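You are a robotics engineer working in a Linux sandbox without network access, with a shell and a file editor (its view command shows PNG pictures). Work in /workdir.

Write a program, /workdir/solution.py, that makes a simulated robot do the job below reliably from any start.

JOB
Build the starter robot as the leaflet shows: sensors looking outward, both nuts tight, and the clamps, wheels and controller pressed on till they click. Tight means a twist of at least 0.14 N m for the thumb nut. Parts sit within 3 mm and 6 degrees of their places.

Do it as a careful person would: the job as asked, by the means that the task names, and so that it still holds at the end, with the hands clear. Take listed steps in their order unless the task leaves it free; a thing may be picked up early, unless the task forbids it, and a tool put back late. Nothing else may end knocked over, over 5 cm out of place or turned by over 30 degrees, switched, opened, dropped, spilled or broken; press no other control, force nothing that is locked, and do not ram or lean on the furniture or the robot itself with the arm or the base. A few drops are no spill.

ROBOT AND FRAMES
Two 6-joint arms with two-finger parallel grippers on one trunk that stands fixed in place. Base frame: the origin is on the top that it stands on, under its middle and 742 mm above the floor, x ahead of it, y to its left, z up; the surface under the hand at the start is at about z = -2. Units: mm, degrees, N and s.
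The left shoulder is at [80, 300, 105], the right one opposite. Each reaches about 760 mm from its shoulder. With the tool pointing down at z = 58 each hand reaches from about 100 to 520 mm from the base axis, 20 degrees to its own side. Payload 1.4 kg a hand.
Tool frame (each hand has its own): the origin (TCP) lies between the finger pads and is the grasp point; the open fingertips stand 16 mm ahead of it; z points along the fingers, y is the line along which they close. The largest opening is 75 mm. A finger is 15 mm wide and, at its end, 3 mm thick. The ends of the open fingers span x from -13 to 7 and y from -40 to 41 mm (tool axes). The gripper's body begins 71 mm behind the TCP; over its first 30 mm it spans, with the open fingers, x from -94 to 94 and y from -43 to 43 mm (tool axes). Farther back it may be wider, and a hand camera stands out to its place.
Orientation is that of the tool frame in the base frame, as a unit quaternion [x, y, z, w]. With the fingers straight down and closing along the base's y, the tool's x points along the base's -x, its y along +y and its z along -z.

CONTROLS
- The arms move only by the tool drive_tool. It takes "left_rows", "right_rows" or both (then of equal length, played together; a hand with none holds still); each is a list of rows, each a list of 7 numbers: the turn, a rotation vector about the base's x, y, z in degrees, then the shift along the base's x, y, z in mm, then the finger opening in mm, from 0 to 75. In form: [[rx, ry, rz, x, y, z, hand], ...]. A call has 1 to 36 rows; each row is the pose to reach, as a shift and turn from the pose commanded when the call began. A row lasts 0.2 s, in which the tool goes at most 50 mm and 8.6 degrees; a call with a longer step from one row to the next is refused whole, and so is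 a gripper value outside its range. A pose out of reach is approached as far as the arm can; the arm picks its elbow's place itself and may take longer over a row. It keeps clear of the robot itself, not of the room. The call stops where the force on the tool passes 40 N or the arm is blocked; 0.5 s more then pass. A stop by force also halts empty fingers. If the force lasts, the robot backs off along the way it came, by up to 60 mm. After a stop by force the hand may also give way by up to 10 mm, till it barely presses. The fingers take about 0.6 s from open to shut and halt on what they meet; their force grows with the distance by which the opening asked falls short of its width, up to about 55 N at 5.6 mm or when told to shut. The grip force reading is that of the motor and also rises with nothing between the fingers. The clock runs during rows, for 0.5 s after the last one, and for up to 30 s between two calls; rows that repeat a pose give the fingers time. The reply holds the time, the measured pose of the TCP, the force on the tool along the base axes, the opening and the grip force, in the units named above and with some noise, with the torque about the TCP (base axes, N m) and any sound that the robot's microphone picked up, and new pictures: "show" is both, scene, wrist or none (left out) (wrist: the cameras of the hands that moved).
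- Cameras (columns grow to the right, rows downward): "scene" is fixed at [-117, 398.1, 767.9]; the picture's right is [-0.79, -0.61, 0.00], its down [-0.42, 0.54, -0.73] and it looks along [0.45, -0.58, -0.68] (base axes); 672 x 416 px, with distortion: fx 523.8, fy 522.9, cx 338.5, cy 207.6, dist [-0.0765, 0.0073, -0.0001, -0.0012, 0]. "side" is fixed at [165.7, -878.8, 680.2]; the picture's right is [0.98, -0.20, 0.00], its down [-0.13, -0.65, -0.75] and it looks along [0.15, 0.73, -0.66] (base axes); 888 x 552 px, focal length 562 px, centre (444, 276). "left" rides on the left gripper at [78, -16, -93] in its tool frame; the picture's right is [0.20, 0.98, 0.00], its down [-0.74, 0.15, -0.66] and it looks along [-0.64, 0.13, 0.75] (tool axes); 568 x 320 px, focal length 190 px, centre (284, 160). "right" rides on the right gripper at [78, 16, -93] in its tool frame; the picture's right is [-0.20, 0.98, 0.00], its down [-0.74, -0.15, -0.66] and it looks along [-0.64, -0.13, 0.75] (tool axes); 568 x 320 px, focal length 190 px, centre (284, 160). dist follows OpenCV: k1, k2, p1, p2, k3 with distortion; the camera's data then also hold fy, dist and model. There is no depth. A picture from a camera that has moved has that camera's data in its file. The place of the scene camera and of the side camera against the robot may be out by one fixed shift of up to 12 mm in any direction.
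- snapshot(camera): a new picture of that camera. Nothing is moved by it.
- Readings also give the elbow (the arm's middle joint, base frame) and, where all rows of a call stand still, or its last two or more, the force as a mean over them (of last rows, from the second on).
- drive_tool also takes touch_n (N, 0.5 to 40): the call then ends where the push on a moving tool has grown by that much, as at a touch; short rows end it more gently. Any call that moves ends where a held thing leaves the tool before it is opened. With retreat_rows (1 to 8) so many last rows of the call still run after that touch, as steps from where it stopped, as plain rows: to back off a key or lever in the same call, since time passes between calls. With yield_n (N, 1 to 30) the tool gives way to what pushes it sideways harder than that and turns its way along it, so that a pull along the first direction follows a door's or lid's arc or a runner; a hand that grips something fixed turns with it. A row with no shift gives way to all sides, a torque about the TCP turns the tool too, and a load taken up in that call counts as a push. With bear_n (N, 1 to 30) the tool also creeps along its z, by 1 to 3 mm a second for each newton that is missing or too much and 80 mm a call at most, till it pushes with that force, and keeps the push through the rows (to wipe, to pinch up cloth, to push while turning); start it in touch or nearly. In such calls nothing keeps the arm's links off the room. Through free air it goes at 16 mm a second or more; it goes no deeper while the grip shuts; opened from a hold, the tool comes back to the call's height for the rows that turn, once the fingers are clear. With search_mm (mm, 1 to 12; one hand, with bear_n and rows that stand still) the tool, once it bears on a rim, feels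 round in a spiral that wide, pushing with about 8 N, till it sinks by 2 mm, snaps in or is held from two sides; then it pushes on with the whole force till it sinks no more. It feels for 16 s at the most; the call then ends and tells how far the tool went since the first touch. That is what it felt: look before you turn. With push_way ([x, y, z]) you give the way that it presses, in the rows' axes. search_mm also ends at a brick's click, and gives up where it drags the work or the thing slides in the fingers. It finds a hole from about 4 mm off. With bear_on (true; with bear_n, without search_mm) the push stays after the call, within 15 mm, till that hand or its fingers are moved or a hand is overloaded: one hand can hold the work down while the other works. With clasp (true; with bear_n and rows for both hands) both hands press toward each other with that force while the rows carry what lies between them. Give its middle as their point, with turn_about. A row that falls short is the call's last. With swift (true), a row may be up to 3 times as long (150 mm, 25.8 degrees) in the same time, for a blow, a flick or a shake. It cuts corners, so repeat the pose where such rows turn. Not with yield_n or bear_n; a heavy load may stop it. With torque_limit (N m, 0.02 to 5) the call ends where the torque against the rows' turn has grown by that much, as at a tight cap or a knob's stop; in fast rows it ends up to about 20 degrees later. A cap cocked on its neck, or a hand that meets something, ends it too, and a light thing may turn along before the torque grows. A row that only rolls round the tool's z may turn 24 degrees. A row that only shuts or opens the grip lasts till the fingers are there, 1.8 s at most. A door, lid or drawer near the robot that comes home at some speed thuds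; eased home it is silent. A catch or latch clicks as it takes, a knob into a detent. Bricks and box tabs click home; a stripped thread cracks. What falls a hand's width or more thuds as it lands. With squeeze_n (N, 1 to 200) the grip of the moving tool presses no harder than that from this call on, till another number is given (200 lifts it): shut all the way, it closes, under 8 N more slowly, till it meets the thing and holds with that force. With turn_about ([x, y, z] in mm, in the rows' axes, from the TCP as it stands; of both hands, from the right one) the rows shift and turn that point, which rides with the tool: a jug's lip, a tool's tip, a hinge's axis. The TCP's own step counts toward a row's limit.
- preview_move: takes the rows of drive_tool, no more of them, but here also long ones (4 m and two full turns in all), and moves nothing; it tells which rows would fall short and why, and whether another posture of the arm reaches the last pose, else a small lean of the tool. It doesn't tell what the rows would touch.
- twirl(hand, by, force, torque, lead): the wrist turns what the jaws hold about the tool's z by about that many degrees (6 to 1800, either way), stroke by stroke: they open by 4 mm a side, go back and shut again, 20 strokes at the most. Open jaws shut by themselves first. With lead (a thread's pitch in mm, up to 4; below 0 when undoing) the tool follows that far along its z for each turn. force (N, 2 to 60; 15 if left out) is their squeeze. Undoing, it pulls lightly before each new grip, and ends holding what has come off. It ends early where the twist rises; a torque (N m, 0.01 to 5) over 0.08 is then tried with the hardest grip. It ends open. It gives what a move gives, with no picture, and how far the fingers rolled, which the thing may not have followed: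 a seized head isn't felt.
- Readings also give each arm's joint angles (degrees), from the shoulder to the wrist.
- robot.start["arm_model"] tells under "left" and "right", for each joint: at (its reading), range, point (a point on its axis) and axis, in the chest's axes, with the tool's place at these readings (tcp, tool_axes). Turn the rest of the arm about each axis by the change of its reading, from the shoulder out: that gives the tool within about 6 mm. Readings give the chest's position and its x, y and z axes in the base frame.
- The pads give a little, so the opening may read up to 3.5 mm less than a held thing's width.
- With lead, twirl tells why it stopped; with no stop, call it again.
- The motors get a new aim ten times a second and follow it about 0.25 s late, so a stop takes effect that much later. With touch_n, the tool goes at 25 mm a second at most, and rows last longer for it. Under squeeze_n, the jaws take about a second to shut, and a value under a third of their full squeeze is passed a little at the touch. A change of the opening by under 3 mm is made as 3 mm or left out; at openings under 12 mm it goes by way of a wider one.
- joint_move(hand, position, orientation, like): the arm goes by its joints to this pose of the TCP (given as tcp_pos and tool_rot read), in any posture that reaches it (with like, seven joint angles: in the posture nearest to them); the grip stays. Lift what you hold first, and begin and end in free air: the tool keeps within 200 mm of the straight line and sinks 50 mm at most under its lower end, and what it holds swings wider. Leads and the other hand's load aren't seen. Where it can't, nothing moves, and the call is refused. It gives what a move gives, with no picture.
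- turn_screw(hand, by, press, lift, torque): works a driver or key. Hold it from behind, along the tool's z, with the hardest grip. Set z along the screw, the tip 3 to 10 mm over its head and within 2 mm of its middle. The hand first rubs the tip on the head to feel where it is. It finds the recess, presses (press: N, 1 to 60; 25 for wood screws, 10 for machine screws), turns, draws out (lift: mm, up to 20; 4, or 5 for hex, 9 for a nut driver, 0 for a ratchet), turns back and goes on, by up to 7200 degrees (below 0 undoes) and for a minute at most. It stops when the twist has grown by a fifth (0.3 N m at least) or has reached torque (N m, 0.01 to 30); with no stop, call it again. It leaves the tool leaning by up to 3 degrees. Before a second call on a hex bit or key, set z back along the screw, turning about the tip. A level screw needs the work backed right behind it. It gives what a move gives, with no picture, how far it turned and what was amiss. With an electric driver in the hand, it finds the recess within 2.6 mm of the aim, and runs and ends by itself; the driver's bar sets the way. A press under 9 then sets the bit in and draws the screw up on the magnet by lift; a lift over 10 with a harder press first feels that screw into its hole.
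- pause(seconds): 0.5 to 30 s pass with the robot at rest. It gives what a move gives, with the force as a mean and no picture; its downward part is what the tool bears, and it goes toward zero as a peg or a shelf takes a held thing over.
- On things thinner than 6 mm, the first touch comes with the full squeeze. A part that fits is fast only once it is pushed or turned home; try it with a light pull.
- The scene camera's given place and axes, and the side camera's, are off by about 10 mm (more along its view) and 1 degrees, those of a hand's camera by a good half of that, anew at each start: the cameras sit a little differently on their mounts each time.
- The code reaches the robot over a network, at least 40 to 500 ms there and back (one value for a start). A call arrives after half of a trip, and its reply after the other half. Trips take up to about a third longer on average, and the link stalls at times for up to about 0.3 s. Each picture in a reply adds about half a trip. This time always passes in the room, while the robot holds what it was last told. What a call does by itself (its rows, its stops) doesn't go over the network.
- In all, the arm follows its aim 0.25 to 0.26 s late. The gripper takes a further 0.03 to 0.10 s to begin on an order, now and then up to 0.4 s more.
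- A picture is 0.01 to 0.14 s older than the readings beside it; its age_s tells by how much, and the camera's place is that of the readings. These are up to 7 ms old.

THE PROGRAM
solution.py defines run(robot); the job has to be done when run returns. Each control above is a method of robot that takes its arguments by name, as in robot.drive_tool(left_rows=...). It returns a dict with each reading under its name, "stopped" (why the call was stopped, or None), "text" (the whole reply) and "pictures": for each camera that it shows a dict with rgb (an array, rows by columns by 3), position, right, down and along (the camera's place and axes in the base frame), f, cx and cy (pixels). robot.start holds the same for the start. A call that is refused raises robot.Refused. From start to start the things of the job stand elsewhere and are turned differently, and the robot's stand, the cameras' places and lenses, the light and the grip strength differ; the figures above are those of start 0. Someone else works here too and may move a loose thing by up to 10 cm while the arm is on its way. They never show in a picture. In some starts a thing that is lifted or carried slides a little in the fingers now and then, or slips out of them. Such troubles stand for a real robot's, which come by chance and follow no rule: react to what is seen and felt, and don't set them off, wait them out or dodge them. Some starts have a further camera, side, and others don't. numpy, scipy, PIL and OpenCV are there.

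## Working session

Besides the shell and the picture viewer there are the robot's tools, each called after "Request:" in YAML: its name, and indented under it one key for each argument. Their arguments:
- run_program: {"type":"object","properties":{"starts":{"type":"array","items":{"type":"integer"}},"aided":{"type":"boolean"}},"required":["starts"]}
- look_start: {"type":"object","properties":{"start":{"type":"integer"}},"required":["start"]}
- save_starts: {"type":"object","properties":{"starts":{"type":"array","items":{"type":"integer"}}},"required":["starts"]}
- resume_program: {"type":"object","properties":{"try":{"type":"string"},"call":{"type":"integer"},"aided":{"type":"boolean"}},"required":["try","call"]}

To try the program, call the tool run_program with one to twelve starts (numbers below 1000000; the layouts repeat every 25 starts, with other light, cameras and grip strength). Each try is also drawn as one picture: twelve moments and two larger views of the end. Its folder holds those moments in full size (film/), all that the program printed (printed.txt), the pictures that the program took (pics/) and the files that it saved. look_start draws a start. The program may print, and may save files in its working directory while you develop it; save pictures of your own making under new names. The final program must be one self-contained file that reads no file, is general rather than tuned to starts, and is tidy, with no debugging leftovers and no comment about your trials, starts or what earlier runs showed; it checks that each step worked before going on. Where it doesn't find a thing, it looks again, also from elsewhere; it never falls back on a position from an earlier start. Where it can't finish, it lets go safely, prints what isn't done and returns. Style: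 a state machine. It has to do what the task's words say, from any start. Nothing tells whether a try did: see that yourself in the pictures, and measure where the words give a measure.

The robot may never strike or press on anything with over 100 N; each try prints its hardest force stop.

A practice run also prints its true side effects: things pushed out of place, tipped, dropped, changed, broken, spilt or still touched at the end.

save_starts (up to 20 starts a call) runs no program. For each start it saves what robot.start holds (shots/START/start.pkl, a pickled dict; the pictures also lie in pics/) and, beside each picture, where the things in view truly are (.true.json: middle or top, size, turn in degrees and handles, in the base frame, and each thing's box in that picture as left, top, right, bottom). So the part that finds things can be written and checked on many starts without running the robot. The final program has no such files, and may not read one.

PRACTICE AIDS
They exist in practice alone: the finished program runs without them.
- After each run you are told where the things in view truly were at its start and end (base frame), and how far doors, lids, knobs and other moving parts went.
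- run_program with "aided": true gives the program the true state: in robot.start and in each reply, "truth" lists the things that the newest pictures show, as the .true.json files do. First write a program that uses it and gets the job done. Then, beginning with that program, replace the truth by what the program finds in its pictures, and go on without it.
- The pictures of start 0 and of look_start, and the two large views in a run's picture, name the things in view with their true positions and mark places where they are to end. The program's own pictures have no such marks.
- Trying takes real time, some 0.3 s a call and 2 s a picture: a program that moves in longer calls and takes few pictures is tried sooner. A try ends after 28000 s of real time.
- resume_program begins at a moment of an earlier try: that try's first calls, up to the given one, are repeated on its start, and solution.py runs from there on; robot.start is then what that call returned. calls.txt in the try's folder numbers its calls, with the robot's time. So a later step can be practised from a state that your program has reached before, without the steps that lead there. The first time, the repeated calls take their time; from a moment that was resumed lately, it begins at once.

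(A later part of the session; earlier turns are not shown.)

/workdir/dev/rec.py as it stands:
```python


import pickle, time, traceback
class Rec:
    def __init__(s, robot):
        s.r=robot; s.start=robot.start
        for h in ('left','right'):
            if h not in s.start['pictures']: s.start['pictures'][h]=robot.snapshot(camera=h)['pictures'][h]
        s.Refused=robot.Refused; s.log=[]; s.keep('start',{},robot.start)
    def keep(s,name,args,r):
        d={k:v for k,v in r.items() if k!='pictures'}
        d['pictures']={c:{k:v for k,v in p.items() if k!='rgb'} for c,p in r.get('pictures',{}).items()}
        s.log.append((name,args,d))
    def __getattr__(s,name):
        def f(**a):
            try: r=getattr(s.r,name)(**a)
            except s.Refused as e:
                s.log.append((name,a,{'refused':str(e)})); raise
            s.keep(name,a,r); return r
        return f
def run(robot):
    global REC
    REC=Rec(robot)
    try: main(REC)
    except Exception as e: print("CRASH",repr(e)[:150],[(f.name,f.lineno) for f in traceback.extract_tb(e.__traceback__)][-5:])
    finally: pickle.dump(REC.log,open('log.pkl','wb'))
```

```bash
cd /workdir && wc -l src/*.py dev/*.py && cat mk.sh && cat ed.py
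```

```text
   161 src/a_geometry.py
   125 src/b_solids.py
    74 src/c_shapes.py
   186 src/d_picture.py
    83 src/e_world.py
   169 src/f_kit.py
   151 src/g_arms.py
   210 src/h_room.py
   145 src/i_eyes.py
    44 src/ia_leaflet.py
   134 src/ia_spotting.py
   242 src/ib_survey.py
   316 src/j_plans.py
   353 src/k_skills.py
   136 src/l_fastening.py
   194 src/m_builder.py
    83 dev/aid.py
    26 dev/rec.py
  2832 total
#!/bin/bash
# [RESUME="runs/X/state_N.pkl ..."] ./mk.sh exp/X.py
cd /workdir; cat src/*.py dev/rec.py dev/aid.py "$@" > solution.py
for r in $RESUME; do echo "import base64; STATES.append(pickle.loads(base64.b64decode('$(base64 -w0 $r)')))" >> solution.py; done
python3 -c "import solution"
def sub(p,a,b,n=1):
    import glob
    p=p if '/' in p or p.endswith('.py') else glob.glob(f'/workdir/src/{p}_*.py')[0]
    s=open(p).read(); assert a in s,(p,a); open(p,'w').write(s.replace(a,b) if n==0 else s.replace(a,b,n))
def cut(p,a,z,b):
    """replace from a up to (not including) z"""
    import glob
    p=p if '/' in p or p.endswith('.py') else glob.glob(f'/workdir/src/{p}_*.py')[0]
    s=open(p).read(); i=s.index(a); j=s.index(z,i+1) if z else len(s); open(p,'w').write(s[:i]+b+s[j:])
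```

```bash
cd /workdir && cat src/j_plans.py
```

```text
# ------------------------------------------------------------------ choosing arms, grasps and places

LOOSE, HOVER = 3.0, 50.0
RELAY_COST = 12.0
WRIST = (-44, 0, -240, 1)
FOOTPRINT = np.vstack([np.linspace(a, b, 9) for a, b in itertools.pairwise(
    [(30, -60, 0), (46, -44, 0), (59, 8, 0), (59, 48, 0), (46, 60, 0), (0, 60, 0), (-46, 60, 0), (-59, 48, 0), (-59, 8, 0), (-46, -44, 0), (-30, -60, 0), (30, -60, 0)])])
ELBOW_ROOM = np.vstack([FOOTPRINT[::5], [(x, y, 0) for x in (-80, 80) for y in (5, 28, 50)]])
HULL_CORNERS = HAND_HULL.corners[ConvexHull(HAND_HULL.corners).vertices]


@dataclass(eq=False)
class Stance:
    """How an arm holds a part at a station: the grasp, the twin of the part that it is taken on, and the fingers' opening."""
    station: "Station"
    arm: Arm
    grasp: Grasp
    twin: np.ndarray
    gap: float
    cost: float = 0.0

    @property
    def tool(self):
        return self.station.pose @ self.twin @ self.grasp.tool


class Station:
    """A pose of a part and the ways in which the arms can hold it there; their room is checked when they are asked for."""

    def __init__(self, room, kind, pose, obstacles, cost=0.0, seat=None, rest=None, lies=None):
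        self.room, self.kind, self.pose, self.obstacles, self.checked = room, kind, pose, obstacles, {}
        self.seat, self.rest, self.lies = seat, rest, lies
        self.tools = (pose @ np.array(kind.twins))[None] @ np.array([grasp.tool for grasp in kind.grasps])[:, None]
        self.hovers, self.way_in = self.tools @ shift(z=-HOVER), shift(z=12)
        lean = np.arccos(np.clip(-self.tools[..., 2, 2], -1, 1)) / RAD
        cost = cost + (lean / (11 if seat else kind.easy_tilt)) ** 2 + np.array([grasp.pinch.cost / 2 for grasp in kind.grasps])[:, None]
        cost = cost + room.dice.uniform(0, 4 * room.setbacks, cost.shape)
        if seat:
            chassis = pose @ inv(seat.pose)
            self.hovers = shift(*chassis[:3, :3] @ seat.way * (seat.entry + 3) + (0, 0, 25)) @ self.tools
            self.tools = shift(*chassis[:3, :3] @ seat.way * seat.short) @ self.tools
            self.way_in = shift(*chassis[:3, :3] @ seat.way * (seat.entry + 7 - seat.short))
            flat_view = np.maximum(0.72 - self.tools[..., 2, :3] @ (0.6, 0, -0.8), 0) * seat.way[2]
            cost = cost + 1 - self.tools[..., :2, 0] @ unit(chassis[:2, 3] - pose[:2, 3]) + (flat_view / 0.05) ** 2
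        height = (self.tools[..., 2, :3] @ HULL_CORNERS.T).min(-1) + self.tools[..., 2, 3] - room.world.table
        possible, self.costs = (lean < (3 if seat and seat.hold == "thread" else 42 + kind.easy_tilt)) & (height > 2), []
        for arm in room.arms:
            postures = [inverse(arm.hand, tools) - room.world.state[FIRST[arm.hand] + OFFSETS] for tools in (self.tools, self.hovers)]
            spare = np.minimum(*map(joint_room, postures))
            cramped = np.maximum(16 - spare, 0) ** 2 / 40 + np.maximum(postures[0][..., 2] - 134, 0) ** 2 / 5
            near, wrist = (length(point[..., :2] - BASE[room.other(arm).hand][:2]) for point in (pose[:, 3], self.hovers @ WRIST))
            crowded = np.maximum(320 - near, 0) / 6 + np.maximum(220 - wrist, 0) / 2
            self.costs.append(np.where(possible & (spare > 4) & (wrist > 130), cost + cramped + crowded, np.inf))
        self.bounds = np.min(self.costs, axis=2)

    def surcharge(self, costs):
        """Adds to what each arm's stances cost."""
        self.costs = [old + new for old, new in zip(self.costs, costs)]
        self.bounds = np.min(self.costs, axis=2)

    def best(self, side, index):
        """The cheapest stance with room for this arm and grasp, or None."""
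        if (side, index) not in self.checked:
            arm, grasp, costs = self.room.arms[side], self.kind.grasps[index], self.costs[side][index]
            pinch, best = grasp.pinch, None
            rooms = {LOOSE: 0} if self.seat else {pinch.room: 0, pinch.room / 2: pinch.room / 2}
            for twin, (room, extra) in itertools.product(np.argsort(costs), rooms.items()):
                if costs[twin] + extra >= (best.cost if best else np.inf):
                    continue
                tool, hover = self.room.over_floor(self.tools[index, twin], pinch), self.hovers[index, twin]
                raised = tool[2, 3] - self.tools[index, twin, 2, 3]
                spare = AMPLE if raised < 7 else -1
                for pose in (tool, between(tool, hover, 0.3), hover, self.way_in @ tool):
                    spare = min(spare, self.room.clearance(arm, pose, pinch.width + room, self.obstacles)) if spare > -1 else spare
                cost = costs[twin] + extra + 6 * max(1.5 - spare, 0) + 20 * (raised > 5)
                if spare > (-0.5 if self.seat else 0.5) and cost < (best.cost if best else np.inf):
                    best = Stance(self, arm, grasp, self.kind.twins[twin], pinch.width + room, cost)
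            self.checked[side, index] = best
            self.bounds[side, index] = best.cost if best else np.inf
        return self.checked[side, index]


class InHand:
    """Stands for the station of a part that an arm holds already."""

    def __init__(self, arm):
        self.bounds = np.full((len(HANDS), len(arm.held.kind.grasps)), np.inf)
        misses = [length(to_step(arm.held.offset @ grasp.tool)) for grasp in arm.held.kind.grasps]
        key = HANDS.index(arm.hand), np.argmin(misses)
        self.bounds[key], self.checked = 0, {key: Stance(self, arm, arm.grasp, SAME, 0)}

    def best(self, side, index):
        return self.checked[side, index]


def carry_costs(heres, theres):
    """The least that it can cost to carry a part from each of some stations to each of others."""
    bounds = np.array([there.bounds for there in theres]).reshape(len(theres), -1)
    return np.array([(here.bounds.ravel() + bounds).min(1) for here in heres])


def settle(here, there):
    """The two stances that seem cheapest for a carry, or None if they had yet to be checked."""
    key = np.unravel_index((here.bounds + there.bounds).argmin(), here.bounds.shape)
    if key in here.checked and key in there.checked:
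        return here.best(*key), there.best(*key)
    if here.best(*key):
        there.best(*key)
    return None


def first_carry(starts, goals, relays=(), stops=0):
    """The cost and the first two stances of the cheapest way from a start to a goal with so many stops at relays."""
    legs = list(zip([starts] + [[take for _, take in relays]] * stops, [[put for put, _ in relays]] * stops + [goals]))
    while starts and goals and (relays or not stops):
        totals, sources = np.zeros(len(starts)), []
        for heres, theres in legs:
            costs = totals[:, None] + carry_costs(heres, theres)
            totals = costs.min(0)
            sources.append(costs.argmin(0))
        if np.isinf(totals.min()):
            break
        index, carries = totals.argmin(), []
        for (heres, theres), source in zip(legs[::-1], sources[::-1]):
            carries.append(settle(heres[source[index]], theres[index]))
            index = source[index]
        if all(carries):
            return totals.min(), carries[-1]
    return np.inf, None


def best_stance(stations):
    """The cheapest stance at any of these stations, or None."""
    while np.isfinite((station := min(stations, key=lambda station: station.bounds.min())).bounds.min()):
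        if stances := settle(station, station):
            return stances[0]
    return None


def near_side(points):
    """The pinches on the near side of a part with these points, in a frame at its top whose x leads away from the arm."""
    def width(depth):
        return np.ptp(np.r_[0, points[points[:, 0] < depth, 1]])

    pinches = [Pinch(shift(-short, 0, -drop) @ turn(y=-lean), min(2 * np.abs(points[:, 1]).max(), 60),
                     3 * short - 3 * drop + 25 * (width(12 - short) - width(5.5 - short)))
               for short, drop, lean in itertools.product((0, 3, 6, 9, 13), (2, 6), (0, 3, 5, 6.5, 8))]
    return Kind("near side of a part", 0, MOTOR, pinches=pinches)


def awkwardness(chassis):
    """How badly the chassis stands for one hand to work on its rear while the other holds its front."""
    rear, front, costs = carry(chassis, (0, 45, 0))[:2], carry(chassis, (0, -17, 0))[:2], []
    for worker, helper in itertools.permutations(BASE[hand][:2] for hand in HANDS):
        strains = np.maximum(np.abs([length(rear - worker) - 320, length(front - helper) - 440]) - (60, 90), 0) / 25
        facing = np.arccos(np.clip(unit(front - rear) @ unit(unit(helper - front) + unit(rear - worker)), -1, 1)) / RAD
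        costs.append(strains @ strains + (facing / 20) ** 2)
    return min(costs)


class Planner(Surveyor):
    @property
    def chassis(self):
        return self.all_of(KINDS["chassis"])[0]

    def over_floor(self, tool, pinch):
        """The tool's pose, raised as far as its fingertips need to clear the floor of the pinch."""
        lowest = carry(tool, finger_shape(round(pinch.gap))[0].corners)[:, 2].min()
        return shift(z=max(self.world.table + pinch.floor - lowest, 0)) @ tool

    def room_at(self, points, *ignored):
        """How far each of these points on the table is from the nearest thing."""
        outlines = [carry(pose, kind.skeleton) for kind, pose in self.obstacles(*ignored)]
        outlines += [FOOTED.skeleton(15), CELLS[self.unexplained() > 0.25]]
        behind = carry(inv(self.pose(self.leaflet)), points)[:, 1] > -30
        return KDTree(np.vstack(outlines)[:, :2]).query(points[:, :2])[0] * (self.kit_area(points) > 0.4) * ~behind

    def free_spots(self, kind, *ignored):
        """Roomy places that were seen to be bare and that one arm or both reach well, each with a cost."""
        room = self.room_at(CELLS, *ignored) - kind.solid.radius
        strain = [(np.maximum(np.abs(length(CELLS[:, :2] - BASE[hand][:2]) - 330) - 70, 0) / 50) ** 2 for hand in HANDS]
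        cost = np.where(room > 18, (np.maximum(70 - room, 0) / 25) ** 2 + 30 * np.maximum(0.8 - self.shown, 0), np.inf)
        cost += length(CELLS - self.middle(self.chassis)) / 150
        spots = {}
        for wanted in (*strain, sum(strain)):
            total = cost + wanted
            for _ in range(3):
                spots[total.argmin()] = cost[total.argmin()]
                total = np.where(length(CELLS - CELLS[total.argmin()]) < 60, np.inf, total)
        return [(CELLS[index], cost) for index, cost in spots.items()]

    def relays(self, kind, *ignored):
        """Pairs of stations at which a part can be put down, if need be leaning so that it tips upright, and taken again."""
        obstacles, pairs = self.obstacles(*ignored), []
        for ((x, y, _), cost), (rest, leans) in itertools.product(self.free_spots(kind, *ignored), kind.stands()):
            for yaw in np.arange(0, kind.period(rest), 45):
                lies = shift(x, y, self.world.table) @ turn(z=yaw) @ rest
                take = Station(self, kind, lies, obstacles)
                for lean in leans:
                    pose = lies @ turn(*lean)
                    pose = shift(z=self.world.table - carry(pose, kind.solid.corners)[:, 2].min()) @ pose
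                    pairs.append((Station(self, kind, pose, obstacles, RELAY_COST + cost + (length(lean) / 9) ** 2, rest=rest, lies=lies), take))
        return pairs

    def seat_stations(self, seats):
        """The stations of those seats to which nothing on the table bars the way."""
        chassis, others = self.pose(self.chassis), self.obstacles(self.chassis, *self.fitted)

        def free(seat):
            poses = [chassis @ shift(*np.multiply(seat.way, height)) @ seat.pose for height in (2, seat.entry, seat.entry + 9)]
            return all(gap_between((seat.kind.solid, seat.kind.skeleton), (kind.solid, kind.skeleton), inv(pose) @ other) > 4
                       for pose in poses for kind, other in others)

        return [Station(self, seat.kind, chassis @ seat.pose, self.obstacles(), seat=seat) for seat in seats if free(seat)]

    def plan_slide(self):
        """The part by which to slide the chassis over the table to a handier pose, and the stances at both ends."""
        handle = next((thing for thing in self.fitted if thing.kind is KINDS["deck"]), self.chassis)
        built, start = [self.chassis, *self.fitted], self.pose(self.chassis)
        offset, steps = inv(start) @ self.pose(handle), np.arange(-150, 151, 15)
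        moves = [(shift(x, y) @ start @ turn(z=yaw), np.hypot(x, y) / 60 + abs(yaw) / 90)
                 for x in steps for y in steps for yaw in range(-105, 106, 15) if np.hypot(x, y) + abs(yaw) >= 30]
        rooms = self.room_at(np.vstack([carry(pose, ELBOW_ROOM) for pose, _ in moves]), *built).reshape(len(moves), -1).min(1)
        costs = [cost + awkwardness(pose) + max(25 - room, 0) ** 2 / 30 for (pose, cost), room in zip(moves, rooms)]
        moves = [(costs[index], moves[index][0]) for index in np.argsort(costs)]
        moves = moves[:200] + moves[200:3000:6]
        swept = [carry(between(start, pose, share), FOOTPRINT) for _, pose in moves for share in np.linspace(0, 1, 9)]
        rooms = self.room_at(np.reshape(swept, (-1, 3)), *built).reshape(-1, 9, len(FOOTPRINT)).min(2)
        tight = np.maximum(np.minimum(rooms[:, 0], 16) - rooms.min(1), 0) ** 2 / 12 + 4 * (rooms[:, 1:] < 4).sum(1) ** 2
        obstacles = self.obstacles(*built)
        goals = [Station(self, handle.kind, moves[index][1] @ offset, obstacles, moves[index][0] + tight[index])
                 for index in np.argsort([cost for cost, _ in moves] + tight)[:120]]
        here = Station(self, handle.kind, start @ offset, self.obstacles(handle))
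        here.surcharge([np.inf if arm.held else 0 for arm in self.arms])
        stances = first_carry([here], goals)[1]
        if not stances:
            raise Trouble("the chassis cannot be brought to a handier place")
        log("slide", stances[0].arm.hand, apart(start, stances[1].station.pose @ inv(offset)), round(awkwardness(start)), round(awkwardness(stances[1].station.pose @ inv(offset))), round(stances[1].cost))
        return handle, *stances

    def stance_at(self, kind, pose, *ignored):
        """The best stance for taking hold of a part at this pose."""
        if stance := best_stance([Station(self, kind, pose, self.obstacles(*ignored))]):
            return stance
        raise Awkward(f"no hand gets at the {kind.name}")

    def drag_cost(self, thing, step):
        """How far from the arms and how near to tall things a part gets by this step, and how close it passes others."""
        points, over = carry(self.pose(thing), thing.kind.skeleton), self.middle(thing)[None] + step + (0, 0, 100)
        tall = min(FIXTURES.distance(over, 150), LEAFLET.distance(carry(inv(self.pose(self.leaflet)), over), 150))
        rooms = self.room_at(np.vstack(np.linspace(points, points + step, 6)), thing).reshape(6, -1).min(1)
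        far = np.maximum(length(over - list(BASE.values())).min() - np.array([500, 650]), 0).sum()
        return far - tall - min(rooms[-1], 25) + 3 * np.maximum(6 - rooms, 0).sum()

    def tip_pinch(self, thing, obstacles):
        """The stance in which the very fingertips pinch the near side of a part, or None."""
        points, stations = carry(self.pose(thing), thing.kind.skeleton), []
        for hand, slant in itertools.product(HANDS, (0, -12, 12, -25, 25)):
            x, y, _ = self.middle(thing) - BASE[hand]
            top = shift(*self.middle(thing)[:2], points[:, 2].max()) @ turn(z=np.arctan2(y, x) / RAD + slant)
            stations.append(Station(self, near_side(carry(inv(top), points)), top, obstacles))
        return best_stance(stations)

    def tip_behind(self, thing, step, obstacles):
        """The stance in which a fingertip stands behind a part so as to push it along this step, or None."""
        points, middle = carry(self.pose(thing), thing.kind.skeleton), self.middle(thing)
        rim = middle * (1, 1, 0) + unit(step) * ((points - middle) @ unit(step)).min()
        spots = (10, self.world.table + 6, 0), (8, points[:, 2].max() - 1, 6)
        return best_stance([Station(self, RAKE, shift(*rim - behind * unit(step)) @ shift(z=height),
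                                    [*obstacles, (thing.kind, shift(z=-overlap) @ self.pose(thing))], overlap) for behind, height, overlap in spots])

    def bold_obstacles(self, thing, boldness):
        """The things round a part, with the margin kept from the leaflet cut by so many mm, and that from the others by less."""
        aside = shift(-boldness * np.sign(carry(inv(self.pose(self.leaflet)), self.middle(thing))[0]), boldness)
        return [(kind, pose @ aside if kind.solid is LEAFLET else shift(z=-boldness / 3) @ pose) for kind, pose in self.obstacles(thing)]

    def plan_drag(self, thing, obstacles):
        """A stance in which to draw or rake a part that no hand can take, and the step, or None."""
        pinch = self.drags % 4 and self.tip_pinch(thing, obstacles)
        steps = [carry(turn(z=angle), (reach, 0, 0)) for angle in range(0, 360, 20) for reach in ((22, 42, 85) if pinch else (45,))]
        for step in sorted(steps, key=lambda step: self.drag_cost(thing, step))[:len(steps) // 3]:
            stance = pinch or self.tip_behind(thing, step, obstacles)
            for share in (1, 0.6) * bool(stance):
                arm, end = stance.arm, shift(*share * step) @ self.over_floor(stance.tool, stance.grasp.pinch)
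                if joint_room(arm.joints_for(end)) > 3 and self.clearance(arm, end, stance.gap, obstacles) > -1:
                    return stance, share * step
        return None

    def plan_rest(self, arm):
        """The stance in which to put down what an arm holds."""
        stances = first_carry([InHand(arm)], [put for put, _ in self.relays(arm.held.kind)])[1]
        if not stances:
            raise Trouble(f"there is no place to put the {arm.held.kind.name}")
        return stances[1]

    def plan(self, seats):
        """The part to take next for one of these seats, and the stances to take it and to put it."""
        kind = seats[0].kind
        starts = ({InHand(arm): arm.held for arm in self.arms if arm.held} or
                  {Station(self, kind, self.pose(thing), self.obstacles(thing), 5 * (not thing.sure)): thing
                   for thing in self.all_of(kind) if self.loose(thing)})
        goals, relays = self.seat_stations(seats), None
        if not first_carry(goals, goals)[1]:
            raise Awkward(f"no hand gets at the place of the {kind.name}")
        cost, stances = first_carry(list(starts), goals)
        for stops in (1, 2, 3):
            if cost > (RELAY_COST + 8) * stops ** 2:
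                relays = relays or self.relays(kind)
                cost, stances = min((cost, stances), first_carry(list(starts), goals, relays, stops), key=lambda way: way[0])
        if not stances:
            thing = max(starts.values(), key=lambda thing: thing.belief)
            raise Trouble(f"the {kind.name} cannot be brought to its place") if self.holder(thing) else Unhandy(thing)
        log("plan", kind.name, round(cost), stances[0].arm.hand, self.middle(starts[stances[0].station])[:2], stances[1].station.pose[:2, 3], tilts(stances))
        return starts[stances[0].station], *stances
```

```bash
cd /workdir && cat src/l_fastening.py
```

```text
# ------------------------------------------------------------------ making parts fast

SNUG_TWIST, TIGHT_TWIST, THREAD = 0.11, 0.26, 6.05 * 360


class Fastener(Handler):
    def squeeze_on(self, wheel):
        """Presses a wheel home between its hub and the back of its motor."""
        motor = min((thing for thing in self.fitted if thing.kind is KINDS["motor"]), key=lambda thing: length(apart(thing.offset, wheel.offset)[3:]))
        stance = self.stance_at(AXLE_ENDS, self.pose(motor))
        arm = stance.arm
        self.straddle(self.chassis, stance, motor.offset)
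        for force in (20, 35, 55):
            if not self.clicked:
                self.touch_look(arm, arm.grip(0, squeeze_n=force, show="wrist"))
                log("  squeezed", force, arm.gap, truth(self, wheel))
        width = arm.gap + 1
        self.release(arm, width)
        self.inspect(arm, wheel)
        if width < 46 and not wheel.home:
            raise Lost(wheel)

    def press_on(self, thing):
        """Presses a part from above with the shut fingertips till it clicks, or once if it has no catch."""
        top = shift(*carry(thing.offset, thing.kind.solid.middle)[:2], carry(thing.offset, thing.kind.solid.corners)[:, 2].max())
        stance, force = self.stance_at(FINGERTIPS, self.pose(self.chassis) @ top), 24
        arm = stance.arm
        self.straddle(self.chassis, stance, top)
        lag = arm.lag
        for _ in range(3 if thing.seat.hold else 1):
            if not self.clicked:
                force = self.press(arm, thing.seat, lag, force)
                log("  pressed", round(force), to_step(inv(self.pose(self.chassis) @ top) @ arm.tool @ shift(z=16))[3:] + (0, 0, thing.proud), truth(self, thing))
        self.inspect(arm, thing)

    def press_again(self, thing):
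        """Takes hold of a part that stands proud of its seat and presses it in."""
        stance = self.stance_at(thing.kind, self.pose(thing), thing)
        arm = stance.arm
        self.straddle(self.chassis, stance, between(thing.seat.pose, thing.offset, 0.7))
        lag = arm.lag
        arm.grip(0, squeeze_n=45)
        if abs(arm.gap - stance.grasp.pinch.width) > 4:
            arm.grip(stance.gap)
            self.withdraw(arm)
            raise Lost(thing)
        self.press(arm, thing.seat, lag, 0.9 * HARDEST if thing.seat.snug else 12)
        self.release(arm, stance.grasp.pinch.width)
        self.inspect(arm, thing)

    def bracing(self, helper, nut):
        """The stance in which the helper holds the chassis down and leaves the most room over the nut, or None."""
        middle, worker = self.middle(nut), self.other(helper)
        forearm = np.linspace(middle[:2], BASE[worker.hand][:2], 8)
        stations = [Station(self, BRACE, self.pose(self.chassis) @ spot, self.obstacles()) for spot in BRACE_SPOTS]
        for station in stations:
            hull = (station.tools[..., :3, :3] @ HAND_POINTS[::3].T + station.tools[..., :3, 3:]).swapaxes(-1, -2) - middle
            near = np.hypot(length(hull[..., :2]), 3 * np.maximum(45 - hull[..., 2], 0)).min(-1)
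            wrist = length((station.tools @ WRIST)[..., None, :2] - forearm).min(-1)
            crowding = np.maximum(125 - near, 0) / 2 + np.maximum(210 - wrist, 0) / 3
            station.surcharge([crowding if arm is helper else np.inf for arm in self.arms])
        return best_stance(stations)

    def nut_tool(self, nut, angle):
        return self.pose(self.chassis) @ nut.seat.pose @ turn(z=-angle) @ ON_THREAD.tool

    def stroke(self, brace, nut):
        """The longest run of angles through which the hand that does not brace can turn the nut."""
        arm, obstacles, gap = self.other(brace.arm), self.obstacles(nut), ON_THREAD.pinch.gap
        links = link_points(brace.arm.hand, brace.arm.joints_for(brace.tool))[:-6, None]

        def clear_of_helper(tool):
            return (self.clearance(arm, tool, gap, [(HAND, brace.tool)]) > 12 and
                    length(link_points(arm.hand, arm.joints_for(tool))[:-6] - links).min() > 120)

        def free(tool):
            return (joint_room(arm.joints_for(tool)) > 6 and self.clearance(arm, tool, gap, obstacles) > -1 and
                    clear_of_helper(tool) and clear_of_helper(tool @ shift(z=-HOVER)))

        marks = "".join("x" if free(self.nut_tool(nut, angle)) else "-" for angle in range(0, 360, 8))
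        return 8 * np.arange(*max(re.finditer("x*", 2 * marks), key=lambda run: len(run[0])).span())

    def twist(self, arm, nut, angles):
        """Turns a nut through one stroke, in ever smaller steps as it comes down and grows tight, and lets go."""
        lag, angle, twists = arm.lag, angles[0], [0]
        arm.grip(0, squeeze_n=200)
        if abs(arm.gap - ON_THREAD.pinch.width) > 4:
            arm.grip(ON_THREAD.pinch.gap)
            raise Lost(nut) if self.setbacks else Trouble("the fingers missed the nut")
        while angle < angles[-1] and not nut.home:
            step = min(3 if nut.twist > SNUG_TWIST else max(THREAD - 150 - nut.screwed, 16), angles[-1] - angle)
            postures = [arm.joints_for(self.nut_tool(nut, mark)) for mark in np.linspace(angle, angle + step, int(step / 8.1) + 2)]
            arm.send([joints + lag + arm.strain(joints, self.middle(nut), (0, 0, -2)) for joints in postures])
            angle, nut.screwed, nut.twist = angle + step, nut.screwed + step, max(arm.torque[2], nut.twist - 0.02)
            twists.append(arm.torque[2])
            nut.home = np.mean(twists[-2:]) > TIGHT_TWIST
        log("  twist", len(twists) - 1, np.mean(twists[-2:]))
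        arm.send([arm.joints + lag], ON_THREAD.pinch.gap)

    def turn_back(self, arm, nut, angles):
        """Lifts the open fingers off a nut, turns them back to the start of their stroke and sets them on again."""
        over = shift(z=-15)
        marks = [arm.joints_for(arm.tool @ over)] + [arm.joints_for(self.nut_tool(nut, angle) @ over) for angle in angles[::-1]]
        marks = [joints for joints in marks[:-1] if joints[5] <= marks[0][5]] + marks[-1:]
        postures = arm.line(arm.tool @ over, 5) + [joints for pair in zip(marks, marks[1:]) for joints in postures_between(arm.hand, *pair, 48)]
        if self.touch_look(arm, arm.send(np.add(postures + marks[-1:], arm.free_lag), show="wrist"))[self.chassis] < 0.8 * SEEN:
            raise Trouble("the chassis gave way")
        arm.settle(self.nut_tool(nut, angles[0]) @ over, 4)
        arm.settle(self.nut_tool(nut, angles[0]), 2)
        log("    ", truth(self, nut))

    def screw_down(self, nut):
        """Turns a nut down stroke by stroke till it is tight, while the other hand holds the chassis."""
        braces = filter(None, (self.bracing(arm, nut) for arm in self.arms))
        brace, angles = max(((brace, self.stroke(brace, nut)) for brace in braces), key=lambda way: len(way[1]), default=(None, []))
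        log("brace", brace and (brace.arm.hand, round(brace.cost)), 8 * len(angles))
        if len(angles) < (12 if awkwardness(self.pose(self.chassis)) > 3 and self.slides < 2 else 5):
            raise Awkward("the two hands have no room at the nut")
        helper, arm = brace.arm, self.other(brace.arm)
        self.straddle(self.chassis, brace, inv(self.pose(self.chassis)) @ brace.station.pose)
        lag, helper.busy = helper.lag, True
        helper.ease(lag + helper.strain(helper.joints, carry(helper.tool, (0, 0, 16)), (0, 0, -18)))
        self.world.loosen(self.chassis.place, 2)
        self.straddle(self.chassis, Stance(None, arm, ON_THREAD, turn(z=-angles[0]), ON_THREAD.pinch.gap), nut.seat.pose)
        braced, most = helper.tool, max(nut.screwed, THREAD) + 360
        self.twist(arm, nut, angles)
        while not nut.home and nut.screwed < most and length(apart(braced, helper.tool)[3:]) < 12:
            self.turn_back(arm, nut, angles)
            self.twist(arm, nut, angles)
        self.touch_look(arm, self.withdraw(arm))
        helper.ease(lag)
        helper.move(shift(z=20) @ helper.tool @ shift(z=-5), 5)
        self.touch_look(helper, self.withdraw(helper))
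        helper.busy = False
```

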